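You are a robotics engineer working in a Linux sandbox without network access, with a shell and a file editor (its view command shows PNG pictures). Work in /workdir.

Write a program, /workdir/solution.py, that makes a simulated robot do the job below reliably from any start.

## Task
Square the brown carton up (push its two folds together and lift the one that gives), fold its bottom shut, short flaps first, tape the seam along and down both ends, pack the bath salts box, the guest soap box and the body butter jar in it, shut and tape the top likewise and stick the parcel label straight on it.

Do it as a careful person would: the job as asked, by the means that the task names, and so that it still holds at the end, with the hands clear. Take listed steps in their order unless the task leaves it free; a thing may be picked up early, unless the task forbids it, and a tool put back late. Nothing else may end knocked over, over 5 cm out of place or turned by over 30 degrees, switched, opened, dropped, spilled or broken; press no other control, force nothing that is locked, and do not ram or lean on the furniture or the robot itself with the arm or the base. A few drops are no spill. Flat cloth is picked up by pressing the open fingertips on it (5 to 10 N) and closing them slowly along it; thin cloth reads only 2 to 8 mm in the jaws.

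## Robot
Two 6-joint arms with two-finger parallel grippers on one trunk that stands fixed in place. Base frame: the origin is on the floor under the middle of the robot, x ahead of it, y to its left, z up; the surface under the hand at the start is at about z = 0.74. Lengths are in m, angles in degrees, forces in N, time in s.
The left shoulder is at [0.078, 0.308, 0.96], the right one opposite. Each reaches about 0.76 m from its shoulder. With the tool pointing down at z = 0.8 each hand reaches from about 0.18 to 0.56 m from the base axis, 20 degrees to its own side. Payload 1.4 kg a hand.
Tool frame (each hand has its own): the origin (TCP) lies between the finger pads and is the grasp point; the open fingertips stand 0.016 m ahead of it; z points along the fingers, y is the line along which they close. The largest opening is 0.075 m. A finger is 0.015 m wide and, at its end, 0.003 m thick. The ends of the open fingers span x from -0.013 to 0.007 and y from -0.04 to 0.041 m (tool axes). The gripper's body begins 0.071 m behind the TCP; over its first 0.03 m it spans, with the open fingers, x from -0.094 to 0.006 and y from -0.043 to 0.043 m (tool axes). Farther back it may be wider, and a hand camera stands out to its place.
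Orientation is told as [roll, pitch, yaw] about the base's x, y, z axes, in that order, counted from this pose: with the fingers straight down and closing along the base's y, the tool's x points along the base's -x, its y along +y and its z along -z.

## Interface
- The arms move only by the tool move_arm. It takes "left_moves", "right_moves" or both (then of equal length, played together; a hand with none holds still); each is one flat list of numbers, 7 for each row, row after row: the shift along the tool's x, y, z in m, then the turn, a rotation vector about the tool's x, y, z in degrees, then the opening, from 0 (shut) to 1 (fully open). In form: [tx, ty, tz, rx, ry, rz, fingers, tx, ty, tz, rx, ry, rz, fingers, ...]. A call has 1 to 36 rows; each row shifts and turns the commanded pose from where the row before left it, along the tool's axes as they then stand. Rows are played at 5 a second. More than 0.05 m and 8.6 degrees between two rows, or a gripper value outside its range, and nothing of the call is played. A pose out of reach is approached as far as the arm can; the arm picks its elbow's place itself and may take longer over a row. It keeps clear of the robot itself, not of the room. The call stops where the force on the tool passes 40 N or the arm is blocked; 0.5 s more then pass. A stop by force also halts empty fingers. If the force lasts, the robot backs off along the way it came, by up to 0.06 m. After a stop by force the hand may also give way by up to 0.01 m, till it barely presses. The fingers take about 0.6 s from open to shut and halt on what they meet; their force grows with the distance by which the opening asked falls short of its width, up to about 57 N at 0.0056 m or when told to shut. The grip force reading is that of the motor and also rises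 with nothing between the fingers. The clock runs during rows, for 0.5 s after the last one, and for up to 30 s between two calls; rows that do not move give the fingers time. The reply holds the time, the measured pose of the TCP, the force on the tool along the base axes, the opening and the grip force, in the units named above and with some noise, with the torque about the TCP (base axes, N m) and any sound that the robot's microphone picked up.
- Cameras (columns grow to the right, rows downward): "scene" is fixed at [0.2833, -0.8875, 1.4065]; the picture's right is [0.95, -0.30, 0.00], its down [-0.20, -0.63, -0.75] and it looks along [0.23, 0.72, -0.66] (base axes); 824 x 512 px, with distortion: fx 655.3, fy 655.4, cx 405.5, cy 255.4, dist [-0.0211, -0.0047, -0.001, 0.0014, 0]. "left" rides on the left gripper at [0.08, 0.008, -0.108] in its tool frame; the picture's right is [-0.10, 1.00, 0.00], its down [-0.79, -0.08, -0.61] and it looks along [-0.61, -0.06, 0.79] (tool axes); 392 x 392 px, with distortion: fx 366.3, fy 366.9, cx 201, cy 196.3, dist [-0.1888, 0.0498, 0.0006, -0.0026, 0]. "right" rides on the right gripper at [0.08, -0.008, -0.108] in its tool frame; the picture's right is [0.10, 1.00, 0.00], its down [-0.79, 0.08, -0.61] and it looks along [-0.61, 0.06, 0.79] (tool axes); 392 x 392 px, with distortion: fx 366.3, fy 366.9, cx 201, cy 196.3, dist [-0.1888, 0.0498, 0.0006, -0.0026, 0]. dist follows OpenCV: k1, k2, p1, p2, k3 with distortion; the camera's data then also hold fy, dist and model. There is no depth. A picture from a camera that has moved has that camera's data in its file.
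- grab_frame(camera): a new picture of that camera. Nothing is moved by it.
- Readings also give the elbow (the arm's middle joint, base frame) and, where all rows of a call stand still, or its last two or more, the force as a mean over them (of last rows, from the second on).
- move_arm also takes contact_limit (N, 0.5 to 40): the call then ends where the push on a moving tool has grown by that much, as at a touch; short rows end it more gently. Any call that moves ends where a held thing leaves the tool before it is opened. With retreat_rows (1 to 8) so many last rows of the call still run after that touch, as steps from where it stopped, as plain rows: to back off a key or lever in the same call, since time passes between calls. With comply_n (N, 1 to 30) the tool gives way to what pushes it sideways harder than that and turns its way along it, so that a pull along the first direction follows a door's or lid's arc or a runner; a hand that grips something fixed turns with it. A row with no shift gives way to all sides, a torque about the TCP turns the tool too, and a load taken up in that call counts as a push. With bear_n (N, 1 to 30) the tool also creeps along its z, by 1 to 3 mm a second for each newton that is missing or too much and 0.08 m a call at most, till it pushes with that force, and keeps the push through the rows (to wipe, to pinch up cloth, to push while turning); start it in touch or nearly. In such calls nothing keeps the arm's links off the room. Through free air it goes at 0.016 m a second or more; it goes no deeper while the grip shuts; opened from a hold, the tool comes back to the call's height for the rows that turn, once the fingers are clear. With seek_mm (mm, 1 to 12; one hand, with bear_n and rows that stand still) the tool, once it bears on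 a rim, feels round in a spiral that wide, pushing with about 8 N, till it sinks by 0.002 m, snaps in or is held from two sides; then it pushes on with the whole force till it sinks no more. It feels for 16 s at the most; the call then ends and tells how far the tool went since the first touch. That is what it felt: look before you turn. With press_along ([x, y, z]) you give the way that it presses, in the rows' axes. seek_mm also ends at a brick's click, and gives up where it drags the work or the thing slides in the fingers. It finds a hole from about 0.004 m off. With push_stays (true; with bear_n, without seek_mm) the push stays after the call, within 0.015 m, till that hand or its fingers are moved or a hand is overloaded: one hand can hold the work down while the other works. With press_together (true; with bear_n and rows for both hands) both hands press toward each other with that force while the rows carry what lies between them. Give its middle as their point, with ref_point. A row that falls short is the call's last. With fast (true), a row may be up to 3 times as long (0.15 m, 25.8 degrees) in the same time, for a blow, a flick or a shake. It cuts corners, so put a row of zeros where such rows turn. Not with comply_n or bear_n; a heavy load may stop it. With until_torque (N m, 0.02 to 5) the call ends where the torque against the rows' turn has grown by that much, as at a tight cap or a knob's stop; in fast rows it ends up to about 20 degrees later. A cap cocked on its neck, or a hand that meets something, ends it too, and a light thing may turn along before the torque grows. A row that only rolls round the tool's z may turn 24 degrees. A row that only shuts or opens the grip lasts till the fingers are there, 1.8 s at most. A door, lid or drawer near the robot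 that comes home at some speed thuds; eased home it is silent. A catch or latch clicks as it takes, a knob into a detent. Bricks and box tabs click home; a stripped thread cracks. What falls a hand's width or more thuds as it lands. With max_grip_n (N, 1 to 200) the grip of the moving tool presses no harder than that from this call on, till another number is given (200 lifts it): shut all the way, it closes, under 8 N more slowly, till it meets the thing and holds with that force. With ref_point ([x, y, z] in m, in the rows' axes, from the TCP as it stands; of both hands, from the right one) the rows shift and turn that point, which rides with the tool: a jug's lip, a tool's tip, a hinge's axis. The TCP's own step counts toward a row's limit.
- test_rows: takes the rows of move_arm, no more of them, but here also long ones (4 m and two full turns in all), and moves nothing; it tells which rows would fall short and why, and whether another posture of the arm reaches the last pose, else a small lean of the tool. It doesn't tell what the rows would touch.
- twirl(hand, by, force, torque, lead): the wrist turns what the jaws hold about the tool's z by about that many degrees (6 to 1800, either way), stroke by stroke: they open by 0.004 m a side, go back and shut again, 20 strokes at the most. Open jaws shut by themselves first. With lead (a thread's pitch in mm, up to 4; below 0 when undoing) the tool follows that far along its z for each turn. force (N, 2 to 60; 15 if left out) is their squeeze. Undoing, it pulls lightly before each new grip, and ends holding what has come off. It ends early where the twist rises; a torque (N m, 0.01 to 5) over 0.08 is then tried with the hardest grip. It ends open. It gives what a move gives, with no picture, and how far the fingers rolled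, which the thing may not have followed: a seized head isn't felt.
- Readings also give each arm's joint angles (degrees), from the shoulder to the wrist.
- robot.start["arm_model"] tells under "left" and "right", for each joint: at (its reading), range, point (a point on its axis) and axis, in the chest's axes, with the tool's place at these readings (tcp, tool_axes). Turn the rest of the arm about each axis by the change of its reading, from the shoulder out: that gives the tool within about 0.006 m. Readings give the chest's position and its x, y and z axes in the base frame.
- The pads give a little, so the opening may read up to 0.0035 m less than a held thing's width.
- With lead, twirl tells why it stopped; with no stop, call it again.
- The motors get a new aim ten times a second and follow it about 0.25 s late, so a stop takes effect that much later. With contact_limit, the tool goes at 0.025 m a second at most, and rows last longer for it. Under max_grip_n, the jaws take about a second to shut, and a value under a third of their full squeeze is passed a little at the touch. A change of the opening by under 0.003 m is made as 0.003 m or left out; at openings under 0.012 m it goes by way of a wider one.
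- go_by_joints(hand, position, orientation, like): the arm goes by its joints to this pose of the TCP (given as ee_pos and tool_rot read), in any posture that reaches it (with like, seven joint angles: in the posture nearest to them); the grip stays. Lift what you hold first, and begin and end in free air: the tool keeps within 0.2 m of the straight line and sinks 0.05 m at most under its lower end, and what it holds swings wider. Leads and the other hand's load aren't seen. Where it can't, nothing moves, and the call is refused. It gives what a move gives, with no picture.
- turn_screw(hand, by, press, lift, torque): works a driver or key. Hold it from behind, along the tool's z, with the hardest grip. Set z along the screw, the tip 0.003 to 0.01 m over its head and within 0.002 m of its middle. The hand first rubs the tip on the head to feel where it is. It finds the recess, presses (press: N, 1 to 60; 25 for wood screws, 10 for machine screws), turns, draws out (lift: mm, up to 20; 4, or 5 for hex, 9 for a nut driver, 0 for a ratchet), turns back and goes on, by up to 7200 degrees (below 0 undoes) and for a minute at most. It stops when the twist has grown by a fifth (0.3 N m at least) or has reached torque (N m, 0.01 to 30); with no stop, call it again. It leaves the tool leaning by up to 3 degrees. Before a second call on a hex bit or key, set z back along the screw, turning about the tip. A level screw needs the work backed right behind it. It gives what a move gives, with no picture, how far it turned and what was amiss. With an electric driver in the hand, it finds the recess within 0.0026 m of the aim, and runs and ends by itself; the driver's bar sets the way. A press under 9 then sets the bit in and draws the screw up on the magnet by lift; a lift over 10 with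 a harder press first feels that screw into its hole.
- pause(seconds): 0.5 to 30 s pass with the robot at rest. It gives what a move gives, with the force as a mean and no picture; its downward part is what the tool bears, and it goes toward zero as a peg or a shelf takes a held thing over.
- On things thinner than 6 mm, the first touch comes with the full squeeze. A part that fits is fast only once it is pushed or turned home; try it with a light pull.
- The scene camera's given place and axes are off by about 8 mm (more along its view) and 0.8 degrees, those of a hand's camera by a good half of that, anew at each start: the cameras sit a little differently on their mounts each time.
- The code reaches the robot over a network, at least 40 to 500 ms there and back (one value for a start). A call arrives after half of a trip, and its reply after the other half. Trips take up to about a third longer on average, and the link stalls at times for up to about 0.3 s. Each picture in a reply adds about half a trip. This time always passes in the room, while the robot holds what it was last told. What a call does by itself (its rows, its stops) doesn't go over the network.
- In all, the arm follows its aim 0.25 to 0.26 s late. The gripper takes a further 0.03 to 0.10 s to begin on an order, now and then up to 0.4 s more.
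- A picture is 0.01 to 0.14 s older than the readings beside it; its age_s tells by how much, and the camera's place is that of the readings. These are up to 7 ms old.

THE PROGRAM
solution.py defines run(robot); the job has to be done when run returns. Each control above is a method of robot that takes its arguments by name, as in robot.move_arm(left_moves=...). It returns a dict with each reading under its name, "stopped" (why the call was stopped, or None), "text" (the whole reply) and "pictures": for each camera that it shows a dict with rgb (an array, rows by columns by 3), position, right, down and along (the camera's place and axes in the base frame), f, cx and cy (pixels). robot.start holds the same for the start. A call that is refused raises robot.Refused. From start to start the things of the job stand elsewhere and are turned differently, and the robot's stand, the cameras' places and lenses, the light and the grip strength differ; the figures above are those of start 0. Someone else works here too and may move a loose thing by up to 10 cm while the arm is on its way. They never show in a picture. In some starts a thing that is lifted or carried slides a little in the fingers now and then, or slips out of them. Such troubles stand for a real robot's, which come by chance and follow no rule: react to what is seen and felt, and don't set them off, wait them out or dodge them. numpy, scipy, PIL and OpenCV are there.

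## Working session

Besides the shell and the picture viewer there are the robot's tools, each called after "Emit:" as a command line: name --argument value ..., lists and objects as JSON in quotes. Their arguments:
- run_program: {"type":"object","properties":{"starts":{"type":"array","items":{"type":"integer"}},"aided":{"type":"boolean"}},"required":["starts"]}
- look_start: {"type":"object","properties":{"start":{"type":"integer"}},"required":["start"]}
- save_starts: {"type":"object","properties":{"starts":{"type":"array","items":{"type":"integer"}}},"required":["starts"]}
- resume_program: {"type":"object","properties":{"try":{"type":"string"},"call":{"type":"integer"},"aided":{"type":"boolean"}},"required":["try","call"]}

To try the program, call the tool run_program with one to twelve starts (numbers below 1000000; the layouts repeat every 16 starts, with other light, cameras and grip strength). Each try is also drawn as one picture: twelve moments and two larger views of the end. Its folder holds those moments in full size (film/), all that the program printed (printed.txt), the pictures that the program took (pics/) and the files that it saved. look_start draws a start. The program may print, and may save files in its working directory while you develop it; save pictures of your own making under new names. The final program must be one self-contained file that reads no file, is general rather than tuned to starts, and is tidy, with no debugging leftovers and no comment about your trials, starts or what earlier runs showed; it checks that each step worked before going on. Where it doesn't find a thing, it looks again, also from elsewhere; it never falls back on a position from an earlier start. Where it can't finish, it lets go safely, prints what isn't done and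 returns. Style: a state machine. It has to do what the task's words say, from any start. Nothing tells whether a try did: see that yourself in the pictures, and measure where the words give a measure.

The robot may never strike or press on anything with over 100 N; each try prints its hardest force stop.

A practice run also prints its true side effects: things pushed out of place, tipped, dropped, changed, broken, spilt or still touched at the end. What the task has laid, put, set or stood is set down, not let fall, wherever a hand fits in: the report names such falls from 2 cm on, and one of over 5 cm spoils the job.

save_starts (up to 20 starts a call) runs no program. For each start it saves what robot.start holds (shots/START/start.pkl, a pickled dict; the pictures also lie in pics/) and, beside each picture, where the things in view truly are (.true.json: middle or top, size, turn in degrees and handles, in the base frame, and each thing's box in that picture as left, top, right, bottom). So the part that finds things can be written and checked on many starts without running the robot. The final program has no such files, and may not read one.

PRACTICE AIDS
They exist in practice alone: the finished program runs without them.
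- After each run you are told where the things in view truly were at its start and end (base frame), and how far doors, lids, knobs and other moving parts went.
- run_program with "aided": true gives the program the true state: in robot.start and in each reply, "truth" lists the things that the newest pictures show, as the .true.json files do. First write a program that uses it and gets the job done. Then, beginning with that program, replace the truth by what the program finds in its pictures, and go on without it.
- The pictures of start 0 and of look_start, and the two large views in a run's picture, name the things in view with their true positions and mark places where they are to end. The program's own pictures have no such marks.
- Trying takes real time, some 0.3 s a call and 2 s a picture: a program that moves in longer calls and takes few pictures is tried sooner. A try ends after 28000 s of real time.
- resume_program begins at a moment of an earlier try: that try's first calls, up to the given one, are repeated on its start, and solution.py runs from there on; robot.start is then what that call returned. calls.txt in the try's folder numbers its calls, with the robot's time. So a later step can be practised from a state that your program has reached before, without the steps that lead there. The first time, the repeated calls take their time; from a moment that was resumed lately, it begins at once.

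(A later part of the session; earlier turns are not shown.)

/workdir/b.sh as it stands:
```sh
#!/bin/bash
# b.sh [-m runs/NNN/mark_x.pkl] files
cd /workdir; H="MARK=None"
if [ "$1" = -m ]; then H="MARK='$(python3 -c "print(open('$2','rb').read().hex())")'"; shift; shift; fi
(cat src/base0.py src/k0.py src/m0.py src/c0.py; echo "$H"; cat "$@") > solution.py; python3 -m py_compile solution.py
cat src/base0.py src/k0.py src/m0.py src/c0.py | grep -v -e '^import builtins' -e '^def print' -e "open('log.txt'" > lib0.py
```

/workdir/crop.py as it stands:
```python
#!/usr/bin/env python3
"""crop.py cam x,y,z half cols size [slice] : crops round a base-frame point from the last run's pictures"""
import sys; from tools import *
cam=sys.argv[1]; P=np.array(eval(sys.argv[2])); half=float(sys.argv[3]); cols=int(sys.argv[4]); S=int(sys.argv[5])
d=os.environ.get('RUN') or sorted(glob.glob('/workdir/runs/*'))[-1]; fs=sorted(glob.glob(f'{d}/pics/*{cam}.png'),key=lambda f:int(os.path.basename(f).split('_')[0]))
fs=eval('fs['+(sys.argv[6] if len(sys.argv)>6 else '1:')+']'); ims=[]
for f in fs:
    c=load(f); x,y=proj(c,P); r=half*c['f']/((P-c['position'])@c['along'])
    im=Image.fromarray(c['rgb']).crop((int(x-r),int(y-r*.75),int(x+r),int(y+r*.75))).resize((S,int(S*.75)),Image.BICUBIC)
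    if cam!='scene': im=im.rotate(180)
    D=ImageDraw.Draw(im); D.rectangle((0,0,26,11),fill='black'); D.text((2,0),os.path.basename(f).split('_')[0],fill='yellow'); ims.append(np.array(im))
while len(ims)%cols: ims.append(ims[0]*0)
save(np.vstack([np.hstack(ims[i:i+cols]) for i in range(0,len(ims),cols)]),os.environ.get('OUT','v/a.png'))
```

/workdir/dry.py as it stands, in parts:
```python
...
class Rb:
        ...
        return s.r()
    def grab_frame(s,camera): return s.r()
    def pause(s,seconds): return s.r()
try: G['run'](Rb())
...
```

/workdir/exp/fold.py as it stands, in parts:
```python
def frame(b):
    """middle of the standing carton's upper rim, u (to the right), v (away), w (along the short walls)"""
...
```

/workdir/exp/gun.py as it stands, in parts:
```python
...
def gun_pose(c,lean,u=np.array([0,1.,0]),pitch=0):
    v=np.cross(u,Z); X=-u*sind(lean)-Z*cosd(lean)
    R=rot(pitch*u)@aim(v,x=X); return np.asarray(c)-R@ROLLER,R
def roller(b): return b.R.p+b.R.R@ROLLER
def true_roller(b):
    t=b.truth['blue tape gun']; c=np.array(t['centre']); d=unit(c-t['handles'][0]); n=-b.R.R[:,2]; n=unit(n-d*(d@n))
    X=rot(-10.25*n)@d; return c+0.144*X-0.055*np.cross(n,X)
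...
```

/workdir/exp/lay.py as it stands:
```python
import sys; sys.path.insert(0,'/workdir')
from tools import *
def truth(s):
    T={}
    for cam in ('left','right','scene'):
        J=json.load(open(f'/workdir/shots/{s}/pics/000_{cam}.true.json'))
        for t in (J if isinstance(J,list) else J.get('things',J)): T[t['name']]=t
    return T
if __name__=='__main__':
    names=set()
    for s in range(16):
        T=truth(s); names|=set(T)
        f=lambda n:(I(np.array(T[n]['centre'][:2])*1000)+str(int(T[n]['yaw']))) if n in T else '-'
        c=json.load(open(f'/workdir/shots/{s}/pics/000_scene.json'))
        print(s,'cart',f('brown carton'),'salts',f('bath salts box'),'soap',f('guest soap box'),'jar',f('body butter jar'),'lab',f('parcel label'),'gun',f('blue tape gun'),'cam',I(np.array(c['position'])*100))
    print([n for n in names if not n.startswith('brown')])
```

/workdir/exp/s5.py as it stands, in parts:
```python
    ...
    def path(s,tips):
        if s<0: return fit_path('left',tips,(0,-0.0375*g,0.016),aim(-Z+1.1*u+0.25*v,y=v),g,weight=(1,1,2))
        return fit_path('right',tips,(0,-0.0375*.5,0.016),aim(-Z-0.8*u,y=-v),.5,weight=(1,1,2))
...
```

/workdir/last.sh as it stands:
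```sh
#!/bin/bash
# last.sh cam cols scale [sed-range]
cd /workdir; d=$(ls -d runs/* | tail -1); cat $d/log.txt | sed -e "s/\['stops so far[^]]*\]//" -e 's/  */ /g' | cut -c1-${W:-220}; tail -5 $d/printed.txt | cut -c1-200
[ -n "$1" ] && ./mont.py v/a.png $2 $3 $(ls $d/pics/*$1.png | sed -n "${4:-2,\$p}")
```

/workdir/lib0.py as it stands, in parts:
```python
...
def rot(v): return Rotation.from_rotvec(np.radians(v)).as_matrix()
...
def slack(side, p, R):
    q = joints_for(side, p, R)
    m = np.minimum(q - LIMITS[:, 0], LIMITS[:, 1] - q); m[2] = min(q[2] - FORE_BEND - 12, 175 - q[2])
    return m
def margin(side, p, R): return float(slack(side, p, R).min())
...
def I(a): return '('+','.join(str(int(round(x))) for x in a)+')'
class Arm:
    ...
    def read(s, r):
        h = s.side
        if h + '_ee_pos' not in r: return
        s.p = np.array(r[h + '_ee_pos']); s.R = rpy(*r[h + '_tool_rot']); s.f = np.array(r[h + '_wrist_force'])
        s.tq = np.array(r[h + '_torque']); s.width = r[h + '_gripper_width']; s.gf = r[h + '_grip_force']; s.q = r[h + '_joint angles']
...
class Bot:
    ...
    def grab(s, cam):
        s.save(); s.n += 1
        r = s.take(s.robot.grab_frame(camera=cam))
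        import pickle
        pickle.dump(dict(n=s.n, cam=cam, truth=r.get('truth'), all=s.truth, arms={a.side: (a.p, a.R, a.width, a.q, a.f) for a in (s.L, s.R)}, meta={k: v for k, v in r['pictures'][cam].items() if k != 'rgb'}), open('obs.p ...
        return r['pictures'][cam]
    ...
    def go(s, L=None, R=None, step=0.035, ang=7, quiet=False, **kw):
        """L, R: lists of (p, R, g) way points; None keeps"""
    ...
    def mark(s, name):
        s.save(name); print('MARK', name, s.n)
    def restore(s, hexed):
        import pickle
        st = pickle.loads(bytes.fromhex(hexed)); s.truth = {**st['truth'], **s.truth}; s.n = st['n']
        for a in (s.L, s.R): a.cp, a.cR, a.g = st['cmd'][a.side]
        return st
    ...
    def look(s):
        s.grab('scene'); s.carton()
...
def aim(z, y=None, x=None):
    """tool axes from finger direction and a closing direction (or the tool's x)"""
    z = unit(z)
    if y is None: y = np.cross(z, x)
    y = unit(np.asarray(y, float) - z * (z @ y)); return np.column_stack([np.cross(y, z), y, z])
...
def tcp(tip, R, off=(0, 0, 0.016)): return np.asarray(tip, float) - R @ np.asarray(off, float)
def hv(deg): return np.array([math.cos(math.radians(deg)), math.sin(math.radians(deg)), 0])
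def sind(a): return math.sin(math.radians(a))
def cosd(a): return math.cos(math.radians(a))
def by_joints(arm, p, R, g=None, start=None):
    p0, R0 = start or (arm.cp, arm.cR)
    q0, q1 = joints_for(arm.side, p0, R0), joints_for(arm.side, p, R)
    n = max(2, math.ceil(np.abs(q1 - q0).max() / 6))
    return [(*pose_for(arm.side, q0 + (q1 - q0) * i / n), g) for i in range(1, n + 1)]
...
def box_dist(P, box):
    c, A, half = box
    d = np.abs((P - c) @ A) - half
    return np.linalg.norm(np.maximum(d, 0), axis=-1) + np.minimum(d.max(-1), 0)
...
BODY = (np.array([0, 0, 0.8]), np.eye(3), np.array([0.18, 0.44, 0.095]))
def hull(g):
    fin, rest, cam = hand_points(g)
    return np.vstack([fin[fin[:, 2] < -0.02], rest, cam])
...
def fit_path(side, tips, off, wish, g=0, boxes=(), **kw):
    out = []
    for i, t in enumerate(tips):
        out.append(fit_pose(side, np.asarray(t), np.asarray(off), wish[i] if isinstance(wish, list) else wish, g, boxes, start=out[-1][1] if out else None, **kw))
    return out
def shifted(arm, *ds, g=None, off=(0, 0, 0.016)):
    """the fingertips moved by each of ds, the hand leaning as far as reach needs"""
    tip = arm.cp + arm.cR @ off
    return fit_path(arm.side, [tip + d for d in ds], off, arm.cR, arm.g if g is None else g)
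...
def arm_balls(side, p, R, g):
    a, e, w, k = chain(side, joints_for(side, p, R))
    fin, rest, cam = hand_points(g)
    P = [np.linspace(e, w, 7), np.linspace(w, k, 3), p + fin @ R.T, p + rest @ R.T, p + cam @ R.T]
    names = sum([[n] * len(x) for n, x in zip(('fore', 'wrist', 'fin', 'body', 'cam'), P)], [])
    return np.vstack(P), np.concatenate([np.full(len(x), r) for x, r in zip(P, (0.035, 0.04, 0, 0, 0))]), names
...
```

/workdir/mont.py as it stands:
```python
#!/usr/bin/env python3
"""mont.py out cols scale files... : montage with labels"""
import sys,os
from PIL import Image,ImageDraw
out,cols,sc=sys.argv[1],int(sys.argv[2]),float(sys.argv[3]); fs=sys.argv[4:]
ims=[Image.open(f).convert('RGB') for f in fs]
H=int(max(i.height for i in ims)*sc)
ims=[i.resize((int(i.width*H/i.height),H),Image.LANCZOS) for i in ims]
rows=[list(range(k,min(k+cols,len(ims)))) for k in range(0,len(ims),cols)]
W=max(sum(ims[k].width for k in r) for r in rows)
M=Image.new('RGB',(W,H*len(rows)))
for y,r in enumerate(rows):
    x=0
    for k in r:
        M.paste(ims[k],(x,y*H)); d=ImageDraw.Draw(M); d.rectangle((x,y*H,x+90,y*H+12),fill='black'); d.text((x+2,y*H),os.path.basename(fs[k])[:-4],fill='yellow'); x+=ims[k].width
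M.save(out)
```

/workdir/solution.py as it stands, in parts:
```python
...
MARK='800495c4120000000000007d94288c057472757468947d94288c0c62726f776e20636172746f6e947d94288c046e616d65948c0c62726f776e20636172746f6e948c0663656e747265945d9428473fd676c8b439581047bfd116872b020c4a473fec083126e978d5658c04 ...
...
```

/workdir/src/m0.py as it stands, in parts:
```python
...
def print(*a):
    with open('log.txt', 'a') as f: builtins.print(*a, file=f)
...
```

```bash
cd /workdir && cat > exp/q1.py <<'E'
import sys; sys.path.insert(0,'/workdir')
from lib0 import *
from scipy.optimize import minimize
ROLLER=np.array([0.203,0.038,-0.003])
GUN=np.array([(0.095,-0.03,0),(0.15,0,0),(0.2,0.03,0),(0.19,0.012,0),(0.04,0,0),(-0.03,0,0),(-0.08,0,0)]); GR=np.array([.06,.04,.03,.03,.03,.02,.02])
def state(x,top,cx,cy):
    yaw,lean,pit,gy,a,bv=x[:6]; t=hv(90+yaw); v=np.cross(t,Z); m=np.array([cx,cy,top])
    c=m+0.13*t-0.04*Z; X=-t*sind(lean)-Z*cosd(lean); R=rot(gy*Z)@rot(pit*t)@aim(v,x=X); p=c-R@ROLLER
    RL=rot(x[6:9])@aim([.5,-.7,-.6],y=[1,1,0]); pl=tcp(m+a*1e-3*t+bv*1e-3*v,RL)
    return p,R,pl,RL,m,t,v
def cons(x,top,cx,cy):
    p,R,pl,RL,m,t,v=state(x,top,cx,cy)
    A,ra,na=arm_balls('left',pl,RL,0); B,rb,nb=arm_balls('right',p,R,.3)
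    D=np.linalg.norm(A[:,None]-B[None],axis=2)-ra[:,None]-rb[None]
    fa=np.array([n in('fore',) for n in na]); fb=np.array([n in('fore',) for n in nb])
    need=np.where(fa[:,None]|fb[None],0.055,0.025)
    G=p+GUN@R.T; DG=np.linalg.norm(A[:,None]-G[None],axis=2)-ra[:,None]-GR[None]
    box=(m-0.1*Z,np.column_stack([t,v,Z]),np.array([.12,.085,.1]))
    return np.array([(D-need).min()*1000,DG.min()*1000-12,margin('right',p,R)*3-6,margin('left',pl,RL)*3-6,box_dist(B,BODY).min()*1000-15,box_dist(A,BODY).min()*1000-15,box_dist(pl+hull(0)@RL.T,box).min()*1000-5,box_dist(p+hull(.3)@R.T,box).min()*1000-10,(-RL[2,2]-0.45)*100])
from scipy.optimize import differential_evolution as de
for top in (.93,.85):
  for cx,cy in ((.40,-.2),(.48,-.2),(.40,-.3),(.48,-.3),(.48,-.1)):
    r=de(lambda x:-cons(x,top,cx,cy).min(),[(-45,45),(50,75),(-15,15),(-10,10),(-105,105),(-72,72),(-90,90),(-90,90),(-180,180)],maxiter=40,popsize=10,seed=1,polish=False)
    print(top,cx,cy,round(-r.fun),I(r.x[:6]),I(cons(r.x,top,cx,cy)),flush=True)
E
timeout 550 python3 exp/q1.py
```

```text
0.93 0.4 -0.2 29 (44,71,1,-3,55,45) (47,29,48,42,31,174,30,92,44)
0.93 0.48 -0.2 23 (41,72,0,1,34,69) (33,34,39,26,39,204,23,87,25)
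0.93 0.4 -0.3 7 (26,70,2,2,80,56) (26,9,43,9,38,180,16,85,7)
0.93 0.48 -0.3 -4 (-7,55,10,-10,21,-48) (5,70,84,15,226,64,5,95,-4)
0.93 0.48 -0.1 34 (0,69,-14,8,24,-55) (36,44,57,73,56,130,34,75,49)
0.85 0.4 -0.2 24 (12,64,6,6,35,-62) (27,24,92,120,25,37,27,76,44)
0.85 0.48 -0.2 12 (29,72,10,-1,16,50) (13,16,84,90,12,179,14,91,31)
0.85 0.4 -0.3 11 (-36,50,11,0,-51,-68) (13,78,49,26,226,13,12,81,11)
0.85 0.48 -0.3 11 (-9,50,14,-4,11,-60) (11,84,103,27,214,37,16,89,11)
0.85 0.48 -0.1 39 (-2,70,-7,6,31,-59) (47,49,41,43,43,125,39,78,55)
```

```bash
cd /workdir && python3 exp/lay.py; cat > exp/q2.py <<'E'
import sys; sys.path.insert(0,'/workdir')
from lib0 import *
from scipy.optimize import minimize
ROLLER=np.array([0.203,0.038,-0.003])
GUN=np.array([(0.095,-0.03,0),(0.15,0,0),(0.2,0.03,0),(0.19,0.012,0),(0.04,0,0),(-0.03,0,0),(-0.08,0,0)]); GR=np.array([.06,.04,.03,.03,.03,.02,.02])
def state(x,top,cx,cy,yaw):
    lean,pit,gy,a,bv=x[:5]; t=hv(90+yaw); v=np.cross(t,Z); m=np.array([cx,cy,top])
    c=m+0.13*t-0.04*Z; X=-t*sind(lean)-Z*cosd(lean); R=rot(gy*Z)@rot(pit*t)@aim(v,x=X); p=c-R@ROLLER
    RL=rot(x[5:8])@aim([.5,-.7,-.6],y=[1,1,0]); pl=tcp(m+a*1e-3*t+bv*1e-3*v,RL)
    return p,R,pl,RL,m,t,v
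def cons(x,*k):
    p,R,pl,RL,m,t,v=state(x,*k)
    A,ra,na=arm_balls('left',pl,RL,0); B,rb,nb=arm_balls('right',p,R,.3)
    D=np.linalg.norm(A[:,None]-B[None],axis=2)-ra[:,None]-rb[None]
    fa=np.array([n in('fore',) for n in na]); fb=np.array([n in('fore',) for n in nb])
    need=np.where(fa[:,None]|fb[None],0.055,0.025)
    G=p+GUN@R.T; DG=np.linalg.norm(A[:,None]-G[None],axis=2)-ra[:,None]-GR[None]
    box=(m-0.1*Z,np.column_stack([t,v,Z]),np.array([.12,.085,.1]))
    return np.array([(D-need).min()*1000,DG.min()*1000-12,margin('right',p,R)*5-10,margin('left',pl,RL)*5-10,box_dist(B,BODY).min()*1000-15,(B[:,2].min()-0.80)*1000,box_dist(pl+hull(0)@RL.T,box).min()*3000-15,box_dist(p+hull(.3)@R.T,box).min()*1000-10,(-RL[2,2]-0.35)*300])
from scipy.optimize import differential_evolution as de
top=float(sys.argv[1])
for cx,cy in ((.40,-.15),(.48,-.15),(.40,-.27),(.48,-.27)):
  for yaw in (-25,0,25):
    r=de(lambda x:-cons(x,top,cx,cy,yaw).min(),[(55,105),(-10,10),(-6,6),(-100,100),(-65,65),(-90,90),(-90,90),(-180,180)],maxiter=45,popsize=10,seed=1,polish=False,args=())
    p,R,pl,RL,*_=state(r.x,top,cx,cy,yaw)
    print(top,cx,cy,yaw,':',round(-r.fun),I(r.x[:5]),I(cons(r.x,top,cx,cy,yaw)),'z',I(RL[:,2]*100),'x',I(RL[:,0]*100),flush=True)
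E
(timeout 550 python3 exp/q2.py .93 > /tmp/a1 &  timeout 550 python3 exp/q2.py .85 > /tmp/a2; wait); cat /tmp/a1 /tmp/a2
```

```text
0 cart (499,-241)-100 salts (547,49)-89 soap (452,89)-89 jar (454,-8)-89 lab (674,67)-96 gun - cam (28,-89,141)
1 cart (507,-204)-85 salts (540,50)-90 soap (445,92)-90 jar (445,-5)-90 lab (683,56)-88 gun - cam (47,-78,157)
2 cart (509,-158)-108 salts (540,100)-90 soap (445,142)-90 jar (445,45)-90 lab (655,108)-97 gun - cam (33,80,192)
3 cart (460,-155)-90 salts (473,73)-156 soap (473,177)-156 jar (384,138)-156 lab (634,70)-90 gun - cam (6,44,166)
4 cart (441,-114)-81 salts (490,150)-90 soap (395,192)-90 jar (395,95)-90 lab (612,140)-99 gun (459,-489)-1 cam (7,42,167)
5 cart (511,-173)-94 salts (540,100)-90 soap (445,142)-90 jar (445,45)-90 lab (684,70)-90 gun - cam (14,-89,182)
6 cart (374,-185)-92 salts (440,97)-87 soap (343,133)-87 jar (349,36)-87 lab (562,106)-91 gun - cam (3,-89,177)
7 cart (410,-155)-90 salts (416,141)-5 soap (366,50)-5 jar (463,42)-5 lab (584,70)-90 gun - cam (26,-76,145)
8 cart (489,-187)-89 salts (554,103)-86 soap (457,139)-86 jar (463,42)-86 lab (664,54)-90 gun - cam (22,-70,153)
9 cart (407,-266)-83 salts (490,0)-90 soap (395,42)-90 jar (395,-55)-90 lab (618,6)-109 gun - cam (-12,-65,145)
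10 cart (408,-124)-81 salts (490,150)-90 soap (395,192)-90 jar (395,95)-90 lab (630,137)-90 gun - cam (15,-55,161)
11 cart (496,-181)-87 salts (504,71)-165 soap (520,173)-165 jar (426,149)-165 lab (678,88)-78 gun - cam (15,53,162)
12 cart (433,-267)-82 salts (490,0)-90 soap (395,42)-90 jar (395,-55)-90 lab (601,-24)-92 gun - cam (-29,54,184)
13 cart (538,-282)-82 salts (559,-7)-87 soap (462,31)-87 jar (466,-66)-87 lab (676,-39)-87 gun - cam (22,-89,141)
14 cart (510,-205)-90 salts (540,50)-90 soap (445,92)-90 jar - lab (684,20)-90 gun (541,-620)0 cam (2,48,157)
15 cart (510,-205)-90 salts (540,50)-90 soap (445,92)-90 jar (445,-5)-90 lab (684,20)-90 gun - cam (22,-83,137)
['blue tape gun', 'guest soap box', 'carton leaflet', 'body butter jar', 'bath salts box', 'toiletries tray', 'parcel label', 'teal parts tray']
0.93 0.4 -0.15 -25 : 33 (59,-8,6,-32,-9) (33,36,37,68,106,137,70,70,160) z (31,-35,-88) x (-65,-76,7)
0.93 0.4 -0.15 0 : 43 (73,-8,-6,-23,49) (43,43,60,180,43,119,43,95,108) z (41,-57,-71) x (-89,-11,-43)
0.93 0.4 -0.15 25 : 40 (75,8,-4,16,-39) (42,40,133,258,42,143,64,96,140) z (39,-43,-82) x (-92,-24,-32)
0.93 0.48 -0.15 -25 : -136 (55,-7,6,17,-24) (-60,-14,-136,113,110,145,-67,68,-64) z (-11,-98,-14) x (84,-2,-54)
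0.93 0.48 -0.15 0 : 64 (93,0,-1,7,-64) (64,73,65,75,69,66,86,102,151) z (50,-14,-85) x (-56,-81,-20)
0.93 0.48 -0.15 25 : 43 (79,3,3,-8,-52) (45,43,144,44,44,125,55,89,126) z (16,-62,-77) x (96,28,-2)
0.93 0.4 -0.27 -25 : 31 (98,-2,-5,36,2) (31,35,33,60,93,39,52,108,124) z (54,-36,-76) x (-77,-58,-27)
0.93 0.4 -0.27 0 : 21 (101,-3,-4,23,56) (24,22,32,34,21,24,40,107,106) z (38,-60,-70) x (-89,-44,-11)
0.93 0.4 -0.27 25 : 21 (82,9,-5,21,-58) (24,22,140,96,21,119,43,102,111) z (5,-69,-72) x (97,19,-12)
0.93 0.48 -0.27 -25 : 44 (96,-2,6,32,-38) (44,51,44,45,92,50,51,93,123) z (53,-38,-76) x (-72,-67,-17)
0.93 0.48 -0.27 0 : 24 (100,0,5,64,-37) (27,24,74,111,54,29,48,94,117) z (44,-51,-74) x (-90,-24,-37)
0.93 0.48 -0.27 25 : 27 (86,8,1,48,-64) (34,28,107,115,27,104,50,95,120) z (18,-64,-75) x (92,37,-10)
0.85 0.4 -0.15 -25 : 29 (57,-9,6,-38,-16) (29,44,40,73,63,58,89,69,170) z (30,-26,-92) x (-67,-74,-1)
0.85 0.4 -0.15 0 : 35 (82,5,-6,27,48) (37,42,61,163,35,36,81,103,150) z (31,-42,-85) x (-79,38,-48)
0.85 0.4 -0.15 25 : 12 (56,10,-4,33,-55) (12,12,158,256,12,98,85,88,167) z (28,-32,-91) x (-95,-21,-22)
0.85 0.48 -0.15 -25 : -103 (55,-3,6,2,33) (-95,-52,-103,115,87,72,16,70,77) z (20,-77,-61) x (-98,-11,-17)
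0.85 0.48 -0.15 0 : 46 (76,-3,-6,-8,5) (47,48,46,165,55,46,56,98,126) z (45,-45,-77) x (-89,-21,-40)
0.85 0.48 -0.15 25 : 32 (65,8,5,42,-63) (32,32,159,196,32,83,83,79,158) z (39,-28,-88) x (-92,-8,-38)
0.85 0.4 -0.27 -25 : 16 (55,10,2,-74,-62) (18,140,93,25,178,99,66,80,16) z (85,-35,-40) x (-43,-89,-14)
0.85 0.4 -0.27 0 : 14 (87,2,-2,38,65) (22,14,88,27,16,16,34,101,121) z (21,-62,-75) x (-87,-47,14)
0.85 0.4 -0.27 25 : 0 (66,9,-6,37,-33) (3,6,142,213,0,85,45,95,106) z (57,-43,-70) x (-82,-24,-52)
0.85 0.48 -0.27 -25 : 28 (79,-8,4,32,-60) (35,28,29,66,71,28,82,86,152) z (36,-37,-86) x (-78,-62,-5)
0.85 0.48 -0.27 0 : 12 (86,-3,6,46,-59) (14,12,22,48,45,12,36,90,99) z (-22,-70,-68) x (92,10,-39)
0.85 0.48 -0.27 25 : 13 (70,8,0,72,-62) (13,13,86,115,15,77,65,89,129) z (50,-38,-78) x (-85,-1,-53)
```

```bash
cd /workdir && cat exp/tp4.py exp/tp5.py; cat runs/057_start5/log.txt | cut -c1-200; cat runs/059_start5/log.txt | cut -c1-200
```

```text
def run(robot):
    b=Bot(robot); b.restore(MARK); b.look()
    m,u,v,w=frame(b); m=m+0.003*Z-0.003*v; print('frame',I(m*1000),u,w)
    dp=np.array([0,0,0.010]); dR=rot([-1,-2,0])
    def G(a,z,l):
        p,R=gun_pose(m+a*u+z*Z,l,-u); return (p+dp,dR@R)
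    A=np.column_stack([u,v,Z])
    def show():
        b.grab('scene'); m1=frame(b)[0]+0.003*Z; print('    roller',I((roller(b)-m1)@A*1000),I((true_roller(b)-m1)@A*1000),b.R.tq)
    b.go(L=[(b.L.cp+0.05*Z,),(b.L.cp+0.07*Z-0.1*u,),(b.L.cp+0.07*Z-0.3*u-0.1*v,)],quiet=True)
    for a0,a1,l,z in ((.075,.05,-25,-.012),(.02,-.005,20,.004),(-.04,-.065,20,-.01),(-.09,-.11,-33,-.02)):
        b.go(R=[(b.R.cp+0.035*Z,),G(a0,.035,l)]); 
        b.go(R=G(a0,z,l),step=0.01); show()
        b.go(R=G(a1,z,l),step=0.005); show()
    b.go(R=[(b.R.cp+0.035*Z,),G(-.2,.05,10)]); b.look()
def run(robot):
    b=Bot(robot); b.restore(MARK); b.look()
    m,u,v,w=frame(b); m=m+0.003*Z-0.003*v; print('frame',I(m*1000),u,w)
    dp=np.array([0,0,0.010]); dR=rot([-1,-2,0])
    def G(a,z,l):
        p,R=gun_pose(m+a*u+z*Z,l,-u); return (p+dp,dR@R)
    A=np.column_stack([u,v,Z])
    def show():
        b.grab('scene'); m1=frame(b)[0]+0.003*Z; t=b.truth['blue tape gun']; d=unit(np.array(t['centre'])-t['handles'][0]); print('    roller',I((roller(b)-m1)@A*1000),I((true_roller(b)-m1)@A*1000),b.R.tq,'lean',round(math.degrees(math.acos(-d[2]))+10.25))
    b.go(L=(b.L.cp-0.012*Z,),quiet=True)
    for l in (-78,-68,-58,-48):
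        b.go(R=[(b.R.cp+0.035*Z,),G(.085,.05,l)],quiet=True); 
        b.go(R=G(.085,-.005,l),step=0.01); show(); b.grab('left')
   carton (349,-267,876) -94.0 90 bbf=85 btf=-1 bw=89 fbf=86 ftf=2 lbf=90 ltf=1 lw=91 rbf=90 rw=91
frame (436,-272,930) [-0.0698 -0.9976  0.    ] [ 0.9985 -0.0541  0.    ]
#133 t156.6 R p(416,-588,1011) e(-1,3,-15) eR(2,3,0) f(-1,-1,0) w22 
   carton (349,-267,876) -94.0 90 bbf=90 btf=-1 bw=89 fbf=90 ftf=2 lbf=90 ltf=1 lw=91 rbf=90 rw=91
    roller (155,-1,-48) (163,4,-51) [-0.07  0.07  0.06] []
#135 t158.3 R p(420,-548,1015) e(0,-7,-11) eR(-1,1,-1) f(2,-7,-5) w22 heard: rip
   carton (349,-267,876) -94.0 90 bbf=90 btf=-1 bw=89 fbf=90 ftf=2 lbf=90 ltf=1 lw=91 rbf=90 rw=91
    roller (122,7,-52) (131,12,-53) [-0.36  0.15  0.11] []
MARK wall 136
#137 t159.9 R p(421,-542,1053) e(1,-5,-8) eR(-2,1,-1) f(-1,-3,-8) w22 
   carton (350,-267,876) -94.0 90 bbf=90 btf=-1 bw=89 fbf=90 ftf=2 lbf=90 ltf=1 lw=91 rbf=90 rw=91
    roller (122,9,-21) (130,12,-21) [-0.44 -0.01  0.06] []
#139 t162.0 R p(423,-518,1093) e(1,-3,-10) eR(0,1,0) f(-2,-2,-8) w22 heard: rip
   carton (350,-267,876) -94.0 90 bbf=90 btf=-1 bw=89 fbf=90 ftf=2 lbf=90 ltf=1 lw=91 rbf=90 rw=91
    roller (115,6,4) (124,8,4) [-0.2  -0.05  0.06] []
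#141 t164.5 R p(427,-449,1103) e(1,3,-7) eR(2,1,1) f(4,-4,-2) w22 
   carton (350,-267,876) -94.0 90 bbf=90 btf=-1 bw=89 fbf=90 ftf=1 lbf=90 ltf=1 lw=91 rbf=90 rw=91
    roller (54,2,8) (62,7,10) [ 0.12 -0.06  0.06] []
#143 t166.2 R p(430,-410,1102) e(1,2,-7) eR(2,2,1) f(4,-2,0) w22 
   carton (350,-267,876) -94.0 90 bbf=90 bw=89 fbf=90 ftf=1 lbf=90 ltf=1 lw=91 rbf=90 rw=91
    roller (16,2,7) (23,5,10) [ 0.14 -0.09  0.05] []
MARK half 144
   carton (350,-267,876) -94.0 90 bbf=90 bw=89 fbf=90 ftf=1 lbf=90 ltf=1 lw=91 rbf=90 rw=91
frame (432,-271,930) [-0.0698 -0.9976  0.    ] [ 0.9985 -0.0541  0.    ]
#147 t170.5 R p(419,-469,1127) e(-2,-3,-16) eR(2,3,-2) f(-3,3,-8) w22 
#148 t172.1 R p(422,-463,1097) e(1,4,2) eR(4,0,0) f(-2,-1,6) w22 heard: rip
    roller (61,1,7) (69,4,11) [0.8  0.21 0.09]
#150 t173.7 R p(425,-439,1100) e(2,2,4) eR(3,-1,0) f(4,-4,2) w22 heard: rip
    roller (41,6,7) (49,9,11) [ 0.5  -0.05  0.06]
#152 t176.0 R p(436,-251,1161) e(0,7,-18) eR(2,4,2) f(-3,-1,-8) w22 
#153 t177.3 R p(436,-256,1132) e(0,2,-15) eR(0,3,0) f(4,0,0) w22 
    roller (20,-9,0) (24,-12,7) [0.17 0.15 0.03]
#155 t179.2 R p(439,-230,1132) e(1,3,-15) eR(0,3,0) f(-4,-4,-6) w22 
    roller (-4,-6,0) (-1,-9,7) [0.13 0.13 0.05]
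#157 t180.5 R p(441,-195,1162) e(1,3,-16) eR(0,3,1) f(-3,-2,-9) w22 
#158 t182.0 R p(441,-198,1132) e(1,0,-1) eR(0,1,0) f(-1,-1,3) w22 heard: snap, rip
    roller (-37,2,0) (-37,-1,9) [-0.04  0.18  0.04]
#160 t183.7 R p(443,-173,1133) e(2,0,-1) eR(0,0,0) f(-2,-4,-1) w22 heard: rip
    roller (-61,5,0) (-58,0,9) [-0.18  0.17  0.05]
#162 t186.2 R p(426,-329,1099) e(-5,-5,-25) eR(-2,6,-2) f(0,0,-1) w22 
#163 t187.9 R p(433,-321,1076) e(2,3,7) eR(4,-1,0) f(0,-1,4) w22 heard: rip
    roller (-100,6,5) (-97,10,13) [0.67 0.16 0.05]
#165 t189.6 R p(435,-301,1075) e(3,3,6) eR(4,-1,0) f(2,-1,3) w22 heard: rip
    roller (-121,7,4) (-118,10,12) [0.7  0.17 0.07]
#167 t192.2 R p(451,-71,1186) e(3,3,-10) eR(0,1,1) f(-4,-4,-8) w22 heard: snap
   carton (351,-267,876) -94.0 90 bbf=90 bw=89 fbf=90 lbf=90 ltf=1 lw=91 rbf=90 rw=91
```

```bash
cd /workdir
cat > exp/cross.py <<'E'
GUNB=np.array([(0.095,-0.03,0),(0.15,0,0),(0.2,0.03,0),(0.19,0.012,0),(0.04,0,0),(-0.03,0,0),(-0.08,0,0)]); GUNR=np.array([.06,.04,.03,.03,.03,.02,.02])
def room(l,r):
    A,ra,na=arm_balls('left',*l); B,rb,nb=arm_balls('right',*r)
    D=np.linalg.norm(A[:,None]-B[None],axis=2)-ra[:,None]-rb[None]
    D=D-np.where((np.array(na)=='fore')[:,None]|(np.array(nb)=='fore')[None],0.055,0.025)
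    DG=np.linalg.norm(A[:,None]-(r[0]+GUNB@r[1].T)[None],axis=2)-ra[:,None]-GUNR[None]-0.015
    return np.minimum(D.min(1),DG.min(1))
def over(m,u,v,rs,g=0):
    """left pose that presses on the top while the right hand is at rs"""
    wish=aim([.4,-.5,-.77],x=[-.89,-.21,-.4]); box=(m-0.1*Z,np.column_stack([u,v,Z]),np.array([.12,.085,.1]))
    def pose(x): R=rot(x[:3])@wish; return tcp(m+x[3]*1e-3*u+x[4]*1e-3*v,R),R,g
    def cost(x):
        l=pose(x)
        return np.concatenate([x[:3]*.03,[(x[3]+40)*.02,x[4]*.03],np.maximum(np.abs(x[3:])-(80,55),0),np.maximum(5-slack('left',*l[:2]),0)*2,
          np.maximum(.03-np.min([room(l,r) for r in rs],0),0)*200,np.maximum(.012-box_dist(l[0]+hull(g)@l[1].T,box),0)*500])
    x=least_squares(cost,[0,0,0,-40,0],x_scale=10,max_nfev=40).x; l=pose(x)
    print('over',I(x),'room',[round(room(l,r).min()*1000) for r in rs],'margin',margin('left',*l[:2]))
    return l
def clear_path(tips,wish,r,g=0):
    out=[]; x=np.zeros(3)
    for t in tips:
        def cost(x):
            R=rot(x)@wish; l=(tcp(t,R),R,g)
            return np.concatenate([x*.05,np.maximum(5-slack('left',*l[:2]),0)*2,np.maximum(.03-room(l,r),0)*200])
        x=least_squares(cost,x,x_scale=10,max_nfev=30).x; R=rot(x)@wish; out.append((tcp(t,R),R,g)); print('   ',I(x),round(room(out[-1],r).min()*1000),round(margin('left',*out[-1][:2])))
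    return out
E
cat > exp/x1.py <<'E'
def run(robot):
    b=Bot(robot); b.restore(MARK); b.look()
    m,u,v,w=frame(b); m=m+0.003*Z; print('frame',I(m*1000),u,w)
    dp=np.array([0,0,0.010]); dR=rot([-1,-2,0])
    def G(a,z,l):
        p,R=gun_pose(m+a*u+z*Z,l,-u); return (p+dp,dR@R,0)
    A=np.column_stack([u,v,Z])
    def show():
        b.grab('scene'); m1=frame(b)[0]+0.003*Z; print('    roller',I((roller(b)-m1)@A*1000),I((true_roller(b)-m1)@A*1000),b.R.tq,I(m1*1000),b.truth['brown carton']['yaw'])
    assert b.go(L=shifted(b.L,0.05*Z,0.1*Z-0.1*u,0.16*Z-0.28*u,0.18*Z-0.42*u-0.03*v,g=0),quiet=True)
    assert b.go(R=[G(-.02,-.008,-15),G(-.06,-.01,0),G(-.095,-.01,20)],step=0.012); show()
    assert b.go(R=[G(-.105,.0,40),G(-.11,.02,60),G(-.125,.025,85)],step=0.02,ang=5); show()
    b.mark('low')
    rs=[G(-.125,.025,85),G(-.132,0,85),G(-.132,-.045,85)]; l=over(m,u,v,rs); tip=l[0]+0.016*l[1][:,2]
    way=clear_path([tip+d for d in (0.2*Z-0.25*u-0.03*v,0.16*Z-0.12*u-0.02*v,0.1*Z-0.04*u,0.04*Z,-0.025*Z)],l[1],rs[0])
    assert b.go(L=by_joints(b.L,*way[0])+way[1:4]); show()
    assert b.go(L=way[4],step=0.012); show()
    b.mark('over')
    b.go(R=[G(-.11,-.01,85),G(-.118,-.012,85)],step=0.008); show()
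    b.go(R=[G(-.108,-.025,85)],step=0.008); show()
    b.go(R=[G(-.108,-.06,85)],step=0.008); show()
    b.go(R=[G(-.15,-.05,85)],step=0.012); show()
    b.go(L=way[3::-1]); b.go(R=G(-.22,.05,40)); show()
    b.mark('taped')
E
./b.sh -m runs/057_start5/mark_half.pkl exp/fold.py exp/gun.py exp/cross.py exp/x1.py && sed -i "s/^def grab_frame(s,camera): return s.r()//" dry.py && python3 - <<'E'
import re
s=open('/workdir/dry.py').read()
s=s.replace("def grab_frame(s,camera): return s.r()","def grab_frame(s,camera):\n        r=s.r(); r['pictures']={camera:s.start['pictures'][camera]}; return r")
open('/workdir/dry.py','w').write(s)
E
./dry.py; grep -v '^#' /tmp/dry/log.txt | grep -v roller
```

```text
   carton (350,-267,876) -94.0 90 bbf=90 bw=89 fbf=90 ftf=1 lbf=90 ltf=1 lw=91 rbf=90 rw=91
frame (435,-272,930) [-0.0698 -0.9976  0.    ] [ 0.9985 -0.0541  0.    ]
MARK low 150
over (6,-23,-42,-41,-56) room [-34, -24, -9] margin 29.664784223182167
    (0,0,0) 41 21
    (2,-3,-19) 19 5
    (14,-27,-26) 4 10
    (-6,5,6) -12 30
    (3,-7,-11) -47 32
MARK over 154
MARK taped 165
```

```bash
cd /workdir && python3 - <<'E'
s=open('exp/x1.py').read()
s=s.replace("G(-.11,.02,60),G(-.125,.025,85)],step=0.02,ang=5)","G(-.125,.012,55),G(-.15,-.005,75),G(-.155,-.04,98)],step=0.02,ang=5)")
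s=s.replace("rs=[G(-.125,.025,85),G(-.132,0,85),G(-.132,-.045,85)]","rs=[G(-.155,-.05,98),G(-.132,-.03,100),G(-.132,-.06,95)]")
s=s.replace("""    b.go(R=[G(-.11,-.01,85),G(-.118,-.012,85)],step=0.008); show()
    b.go(R=[G(-.108,-.025,85)],step=0.008); show()
    b.go(R=[G(-.108,-.06,85)],step=0.008); show()
    b.go(R=[G(-.15,-.05,85)],step=0.012); show()""","""    b.go(R=[G(-.135,-.02,100),G(-.108,-.02,100)],step=0.008); show()
    b.go(R=[G(-.108,-.06,95)],step=0.008); show()
    b.go(R=[G(-.15,-.05,98)],step=0.012); show()""")
open('exp/x1.py','w').write(s)
E
./b.sh -m runs/057_start5/mark_half.pkl exp/fold.py exp/gun.py exp/cross.py exp/x1.py; ./dry.py; grep -v '^#' /tmp/dry/log.txt | grep -v roller
```

```text
   carton (350,-267,876) -94.0 90 bbf=90 bw=89 fbf=90 ftf=1 lbf=90 ltf=1 lw=91 rbf=90 rw=91
frame (435,-272,930) [-0.0698 -0.9976  0.    ] [ 0.9985 -0.0541  0.    ]
MARK low 150
over (1,-5,-10,-49,-25) room [15, 7, 12] margin 22.482051855854692
    (0,0,0) 119 20
    (0,2,-1) 30 11
    (-15,11,-17) 29 5
    (-16,17,-13) 27 5
    (0,-1,-10) 12 24
MARK over 154
MARK taped 163
```

Emit:
resume_program --try "057_start5" --call 144 --aided true

```text
start 5: the program ran to its end; ended at 199 s after 19 calls; force stops 0; side effects: pc gun is still touched; picture: runs/062_start5/film.png
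truly, at the start (base frame, m): brown carton middle [0.511, -0.173, 0.742], turned -94.0 degrees; bath salts box middle [0.54, 0.1, 0.763], turned -90.0 degrees; brown carton inside top [0.466, -0.17, 0.828], turned -94.0 degrees; guest soap box middle [0.445, 0.142, 0.759], turned -90.0 degrees; body butter jar middle [0.445, 0.045, 0.764], turned -90.0 degrees; parcel label middle [0.684, 0.07, 0.815], turned -90.0 degrees; brown carton left bottom flap middle [0.424, -0.132, 0.749], turned to 0.0 degrees (shut 90.0, open 0.0); brown carton front bottom flap middle [0.417, -0.166, 0.742], turned to 0.0 degrees (shut 90.0, open 0.0); brown carton back bottom flap middle [0.406, -0.336, 0.752], turned to 0.0 degrees (shut 90.0, open 0.0); brown carton left wall middle [0.513, -0.138, 0.749], turned to 2.0 degrees (shut 90.0, open 0.0); brown carton right bottom flap middle [0.408, -0.371, 0.745], turned to -0.0 degrees (shut 90.0, open 0.0); brown carton back wall middle [0.5, -0.342, 0.752], turned to 178.0 degrees (shut 90.0, open 0.0); brown carton right wall middle [0.497, -0.377, 0.745], turned to 2.0 degrees (shut 90.0, open 0.0); brown carton left top flap middle [0.603, -0.144, 0.749], turned to 0.0 degrees (shut 90.0, open 0.0); brown carton front top flap middle [0.605, -0.179, 0.742], turned to 0.0 degrees (shut 90.0, open 0.0); toiletries tray middle [0.49, 0.1, 0.745], turned -90.0 degrees
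truly, at the end (base frame, m): brown carton middle [0.358, -0.287, 0.876], turned -94.0 degrees; bath salts box middle [0.54, 0.1, 0.763], turned -90.0 degrees; brown carton inside top [0.445, -0.294, 0.921], turned -94.0 degrees; guest soap box middle [0.445, 0.142, 0.759], turned -90.0 degrees; body butter jar middle [0.446, 0.051, 0.764], turned -90.0 degrees; parcel label middle [0.684, 0.07, 0.815], turned -90.0 degrees; blue tape gun middle [0.44, 0.002, 1.043], turned -94.0 degrees; brown carton left wall middle [0.454, -0.17, 0.876], turned to 91.0 degrees (shut 90.0, open 0.0); brown carton left bottom flap middle [0.451, -0.214, 0.923], turned to 89.9 degrees (shut 90.0, open 0.0); toiletries tray middle [0.49, 0.1, 0.745], turned -90.0 degrees; brown carton front bottom flap middle [0.401, -0.29, 0.927], turned to 90.2 degrees (shut 90.0, open 0.0); brown carton back bottom flap middle [0.489, -0.294, 0.927], turned to 90.0 degrees (shut 90.0, open 0.0); label feeder middle [0.71, 0.07, 0.777], turned -90.0 degrees; brown carton back wall middle [0.532, -0.297, 0.876], turned to 89.0 degrees (shut 90.0, open 0.0)
truly, parts that move: brown carton left bottom flap turns from 90 (shut) to 0 (open) degrees: 0 at the start, 0 to 90 on the way, 89.9 at the end; brown carton front bottom flap turns from 90 (shut) to 0 (open) degrees: 0 at the start, 0 to 90.3 on the way, 90.2 at the end; brown carton back bottom flap turns from 90 (shut) to 0 (open) degrees: 0 at the start, 0 to 90.3 on the way, 90 at the end; brown carton left wall turns from 90 (shut) to 0 (open) degrees: 2 at the start, 2 to 91 on the way, 91 at the end; brown carton right bottom flap turns from 90 (shut) to 0 (open) degrees: -0 at the start, -0 to 90 on the way, 89.9 at the end; brown carton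 back wall turns from 90 (shut) to 0 (open) degrees: 178 at the start, 89 to 178 on the way, 89 at the end; brown carton right wall turns from 90 (shut) to 0 (open) degrees: 2 at the start, 2 to 90.9 on the way, 90.9 at the end; brown carton left top flap turns from 90 (shut) to 0 (open) degrees: 0 at the start, 0 to 0 on the way, 0 at the end
```

```bash
cd /workdir && ./last.sh; ./crop.py scene 0.42,-0.15,0.98 0.3 3 420 -6:
```

```text
 carton (350,-267,876) -94.0 90 bbf=90 bw=89 fbf=90 ftf=1 lbf=90 ltf=1 lw=91 rbf=90 rw=91
frame (435,-272,930) [-0.0698 -0.9976 0. ] [ 0.9985 -0.0541 0. ]
#147 t175.5 R p(449,-141,1134) e(2,2,1) eR(1,-1,1) f(-4,-4,0) w22 heard: snap, rip, rip
 roller (-97,12,1) (-96,7,8) [0.02 0.1 0.04] (435,-272,930) -94.0
#149 t180.2 R p(466,87,903) e(3,-2,-6) eR(3,1,0) f(-2,-5,0) w22 heard: rip
 roller (-154,3,-43) (-150,-12,-40) [ 0.3 -0.02 0.01] (435,-272,930) -94.0
MARK low 150
over (1,-5,-10,-49,-25) room [15, 7, 12] margin 22.482051855854692
 (0,0,0) 119 20
 (0,2,-1) 30 11
 (-15,11,-17) 29 5
 (-16,17,-13) 27 5
 (0,-1,-10) 12 24
#151 t186.6 L p(413,-206,980) e(0,2,1) eR(1,0,0) f(-8,9,0) w0 the left forearm leant on something, up to 5 N
 roller (-154,3,-41) (-151,-14,-41) [0.32 0. 0.04] (435,-272,930) -94.0
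#153 t188.7 L p(412,-233,956) e(3,-22,39) eR(-9,-1,-2) f(1,4,18) w0 the left forearm leant on something, up to 8 N
 roller (-175,-12,-41) (-171,-28,-40) [ 0.31 -0.02 0.02] (448,-293,930) -93.0
MARK over 154
#155 t190.8 R p(461,45,912) e(1,3,-10) eR(2,1,1) f(3,6,-10) w22 
 roller (-132,-12,-23) (-131,-28,-20) [ 0.34 0.06 -0.06] (449,-293,930) -93.0
#157 t192.0 R p(462,45,895) e(2,4,-4) eR(1,1,1) f(-4,-4,0) w22 
 roller (-133,-11,-53) (-132,-28,-51) [0.19 0. 0.03] (449,-293,930) -93.0
#159 t193.5 R p(464,83,896) e(1,-1,-3) eR(4,-1,0) f(-3,-7,0) w22 
 roller (-170,-14,-55) (-166,-28,-52) [ 0.49 -0.08 -0.03] (449,-293,930) -93.0
#161 t197.1 L p(400,39,1142) e(5,-1,0) eR(0,0,1) f(5,-2,4) w0 
#162 t198.9 R p(462,61,1057) e(2,12,-113) eR(-21,2,-2) f(0,1,-8) w22 right hand out of reach, approached as far as the arm can: row 6 (row 6: the arm would meet the other arm; short by 0.015 m and 3.0 degrees)
 roller (-192,-6,-3) (-192,-23,-3) [ 0.38 -0.08 -0.07] (443,-291,930) -94.0
MARK taped 163
```

View /workdir/v/a.png

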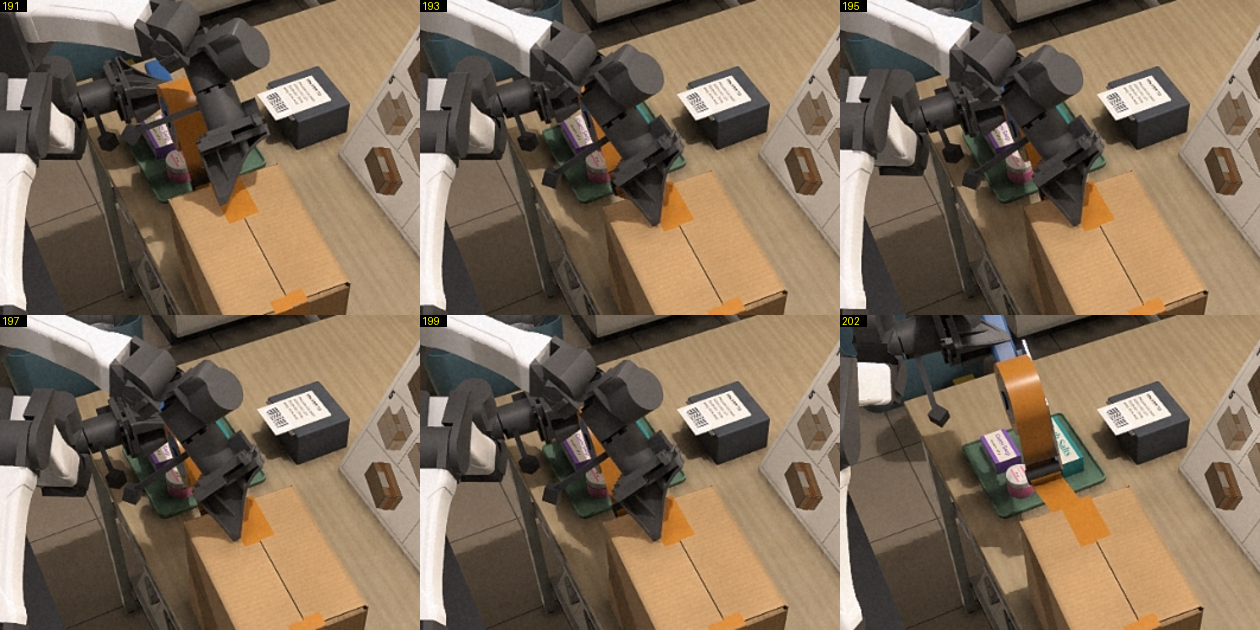

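```bash
cd /workdir
cat > exp/spin.py <<'E'
def level_pose(tip,line,g=1,need=3):
    """both fingertips level along line, leaning about it as far as reach needs"""
    R0=aim(-Z,y=line); best=None
    for a in sorted(range(-50,52,2),key=abs):
        R=rot(a*line)@R0; mg=margin('right',tcp(tip,R),R)
        if mg>=need: return tcp(tip,R),R,g
    print('!! no level pose'); return tcp(tip,R0),R0,g
def stroke(b,turn,c1,e=0.075,deep=0.012,**kw):
    c=b.truth['brown carton']; k=np.array(b.truth['brown carton back wall']['centre']); m=(np.array(c['centre'])+k)/2; m[2]+=0.0535
    a0=min((c['yaw']+180*i for i in range(-2,3)),key=lambda a:abs(a+turn/2+180)); c1=np.array([*c1,m[2]])
    az=math.degrees(math.atan2(c1[1]+0.3,c1[0]-e-0.06))
    def at(f,z): return level_pose(m+(c1-m)*f+e*hv(a0+turn*f)+z*Z,hv(az+90+turn*(f-0.5)))
    way=[at(0,z) for z in (0.06,0.02)]
    assert b.go(R=by_joints(b.R,*way[0])+way[1:],quiet=True)
    assert b.go(R=at(0,-deep),step=0.01); b.look(); print(b.R.tq,I(b.R.cR[:,2]*100))
    for f in (.33,.66,1):
        assert b.go(R=[at(f-d,-deep) for d in (.22,.11,0)],step=0.015,**kw); b.look(); print(b.R.tq,round(a0+turn*f),I((np.array(b.truth['brown carton']['centre'])+b.truth['brown carton back wall']['centre'])*500))
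    assert b.go(R=[at(1,0.02),at(1,0.06)],quiet=True); b.look()
def run(robot):
    b=Bot(robot); b.restore(MARK); b.look()
    assert b.go(R=fit_path('right',[(0.42,-0.55,0.97),(0.38,-0.5,1.02)],(0,0,0.016),b.R.cR,1),quiet=True)
    stroke(b,-90,(0.47,-0.26)); stroke(b,-90,(0.47,-0.24)); b.mark('spun')
E
./b.sh -m runs/061_start5/mark_put.pkl exp/fold.py exp/gun.py exp/spin.py;  ./dry.py
```

```text
(no output)
```

Emit:
resume_program --try "061_start5" --call 174 --aided true

```text
start 5: the program ran to its end; ended at 241 s after 25 calls; force stops 0; side effects: none; picture: runs/063_start5/film.png
truly, at the start (base frame, m): brown carton middle [0.511, -0.173, 0.742], turned -94.0 degrees; bath salts box middle [0.54, 0.1, 0.763], turned -90.0 degrees; brown carton inside top [0.466, -0.17, 0.828], turned -94.0 degrees; guest soap box middle [0.445, 0.142, 0.759], turned -90.0 degrees; body butter jar middle [0.445, 0.045, 0.764], turned -90.0 degrees; parcel label middle [0.684, 0.07, 0.815], turned -90.0 degrees; brown carton left bottom flap middle [0.424, -0.132, 0.749], turned to 0.0 degrees (shut 90.0, open 0.0); brown carton front bottom flap middle [0.417, -0.166, 0.742], turned to 0.0 degrees (shut 90.0, open 0.0); brown carton back bottom flap middle [0.406, -0.336, 0.752], turned to 0.0 degrees (shut 90.0, open 0.0); brown carton left wall middle [0.513, -0.138, 0.749], turned to 2.0 degrees (shut 90.0, open 0.0); brown carton right bottom flap middle [0.408, -0.371, 0.745], turned to -0.0 degrees (shut 90.0, open 0.0); brown carton back wall middle [0.5, -0.342, 0.752], turned to 178.0 degrees (shut 90.0, open 0.0); brown carton right wall middle [0.497, -0.377, 0.745], turned to 2.0 degrees (shut 90.0, open 0.0); brown carton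 left top flap middle [0.603, -0.144, 0.749], turned to 0.0 degrees (shut 90.0, open 0.0); brown carton front top flap middle [0.605, -0.179, 0.742], turned to 0.0 degrees (shut 90.0, open 0.0); toiletries tray middle [0.49, 0.1, 0.745], turned -90.0 degrees
truly, at the end (base frame, m): brown carton middle [0.381, -0.121, 0.876], turned -110.0 degrees; bath salts box middle [0.54, 0.1, 0.763], turned -90.0 degrees; brown carton inside top [0.463, -0.15, 0.921], turned -110.0 degrees; guest soap box middle [0.445, 0.142, 0.759], turned -90.0 degrees; body butter jar middle [0.446, 0.051, 0.764], turned -90.0 degrees; parcel label middle [0.684, 0.07, 0.815], turned -90.0 degrees; brown carton right bottom flap middle [0.436, -0.223, 0.923], turned to 89.7 degrees (shut 90.0, open 0.0); brown carton front bottom flap middle [0.422, -0.136, 0.927], turned to 90.0 degrees (shut 90.0, open 0.0); brown carton right wall middle [0.423, -0.264, 0.876], turned to 90.9 degrees (shut 90.0, open 0.0); brown carton back bottom flap middle [0.505, -0.162, 0.927], turned to 89.7 degrees (shut 90.0, open 0.0); brown carton left bottom flap middle [0.491, -0.075, 0.923], turned to 89.7 degrees (shut 90.0, open 0.0); brown carton back wall middle [0.546, -0.177, 0.876], turned to 89.1 degrees (shut 90.0, open 0.0); brown carton left wall middle [0.504, -0.034, 0.876], turned to 90.9 degrees (shut 90.0, open 0.0); brown carton right top flap middle [0.422, -0.264, 0.787], turned to -0.4 degrees (shut 90.0, open 0.0); brown carton front top flap middle [0.381, -0.121, 0.783], turned to -0.8 degrees (shut 90.0, open 0.0); brown carton back top flap middle [0.545, -0.177, 0.783], turned to 1.1 degrees (shut 90.0, open 0.0)
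truly, parts that move: brown carton left bottom flap turns from 90 (shut) to 0 (open) degrees: 0 at the start, 0 to 89.7 on the way, 89.7 at the end; brown carton front bottom flap turns from 90 (shut) to 0 (open) degrees: 0 at the start, 0 to 90 on the way, 90 at the end; brown carton back bottom flap turns from 90 (shut) to 0 (open) degrees: 0 at the start, 0 to 89.8 on the way, 89.7 at the end; brown carton left wall turns from 90 (shut) to 0 (open) degrees: 2 at the start, 2 to 90.9 on the way, 90.9 at the end; brown carton right bottom flap turns from 90 (shut) to 0 (open) degrees: -0 at the start, -0 to 89.7 on the way, 89.7 at the end; brown carton back wall turns from 90 (shut) to 0 (open) degrees: 178 at the start, 89.1 to 178 on the way, 89.1 at the end; brown carton right wall turns from 90 (shut) to 0 (open) degrees: 2 at the start, 2 to 90.9 on the way, 90.9 at the end; brown carton left top flap turns from 90 (shut) to 0 (open) degrees: 0 at the start, 0 to 0.6 on the way, 0.6 at the end
```

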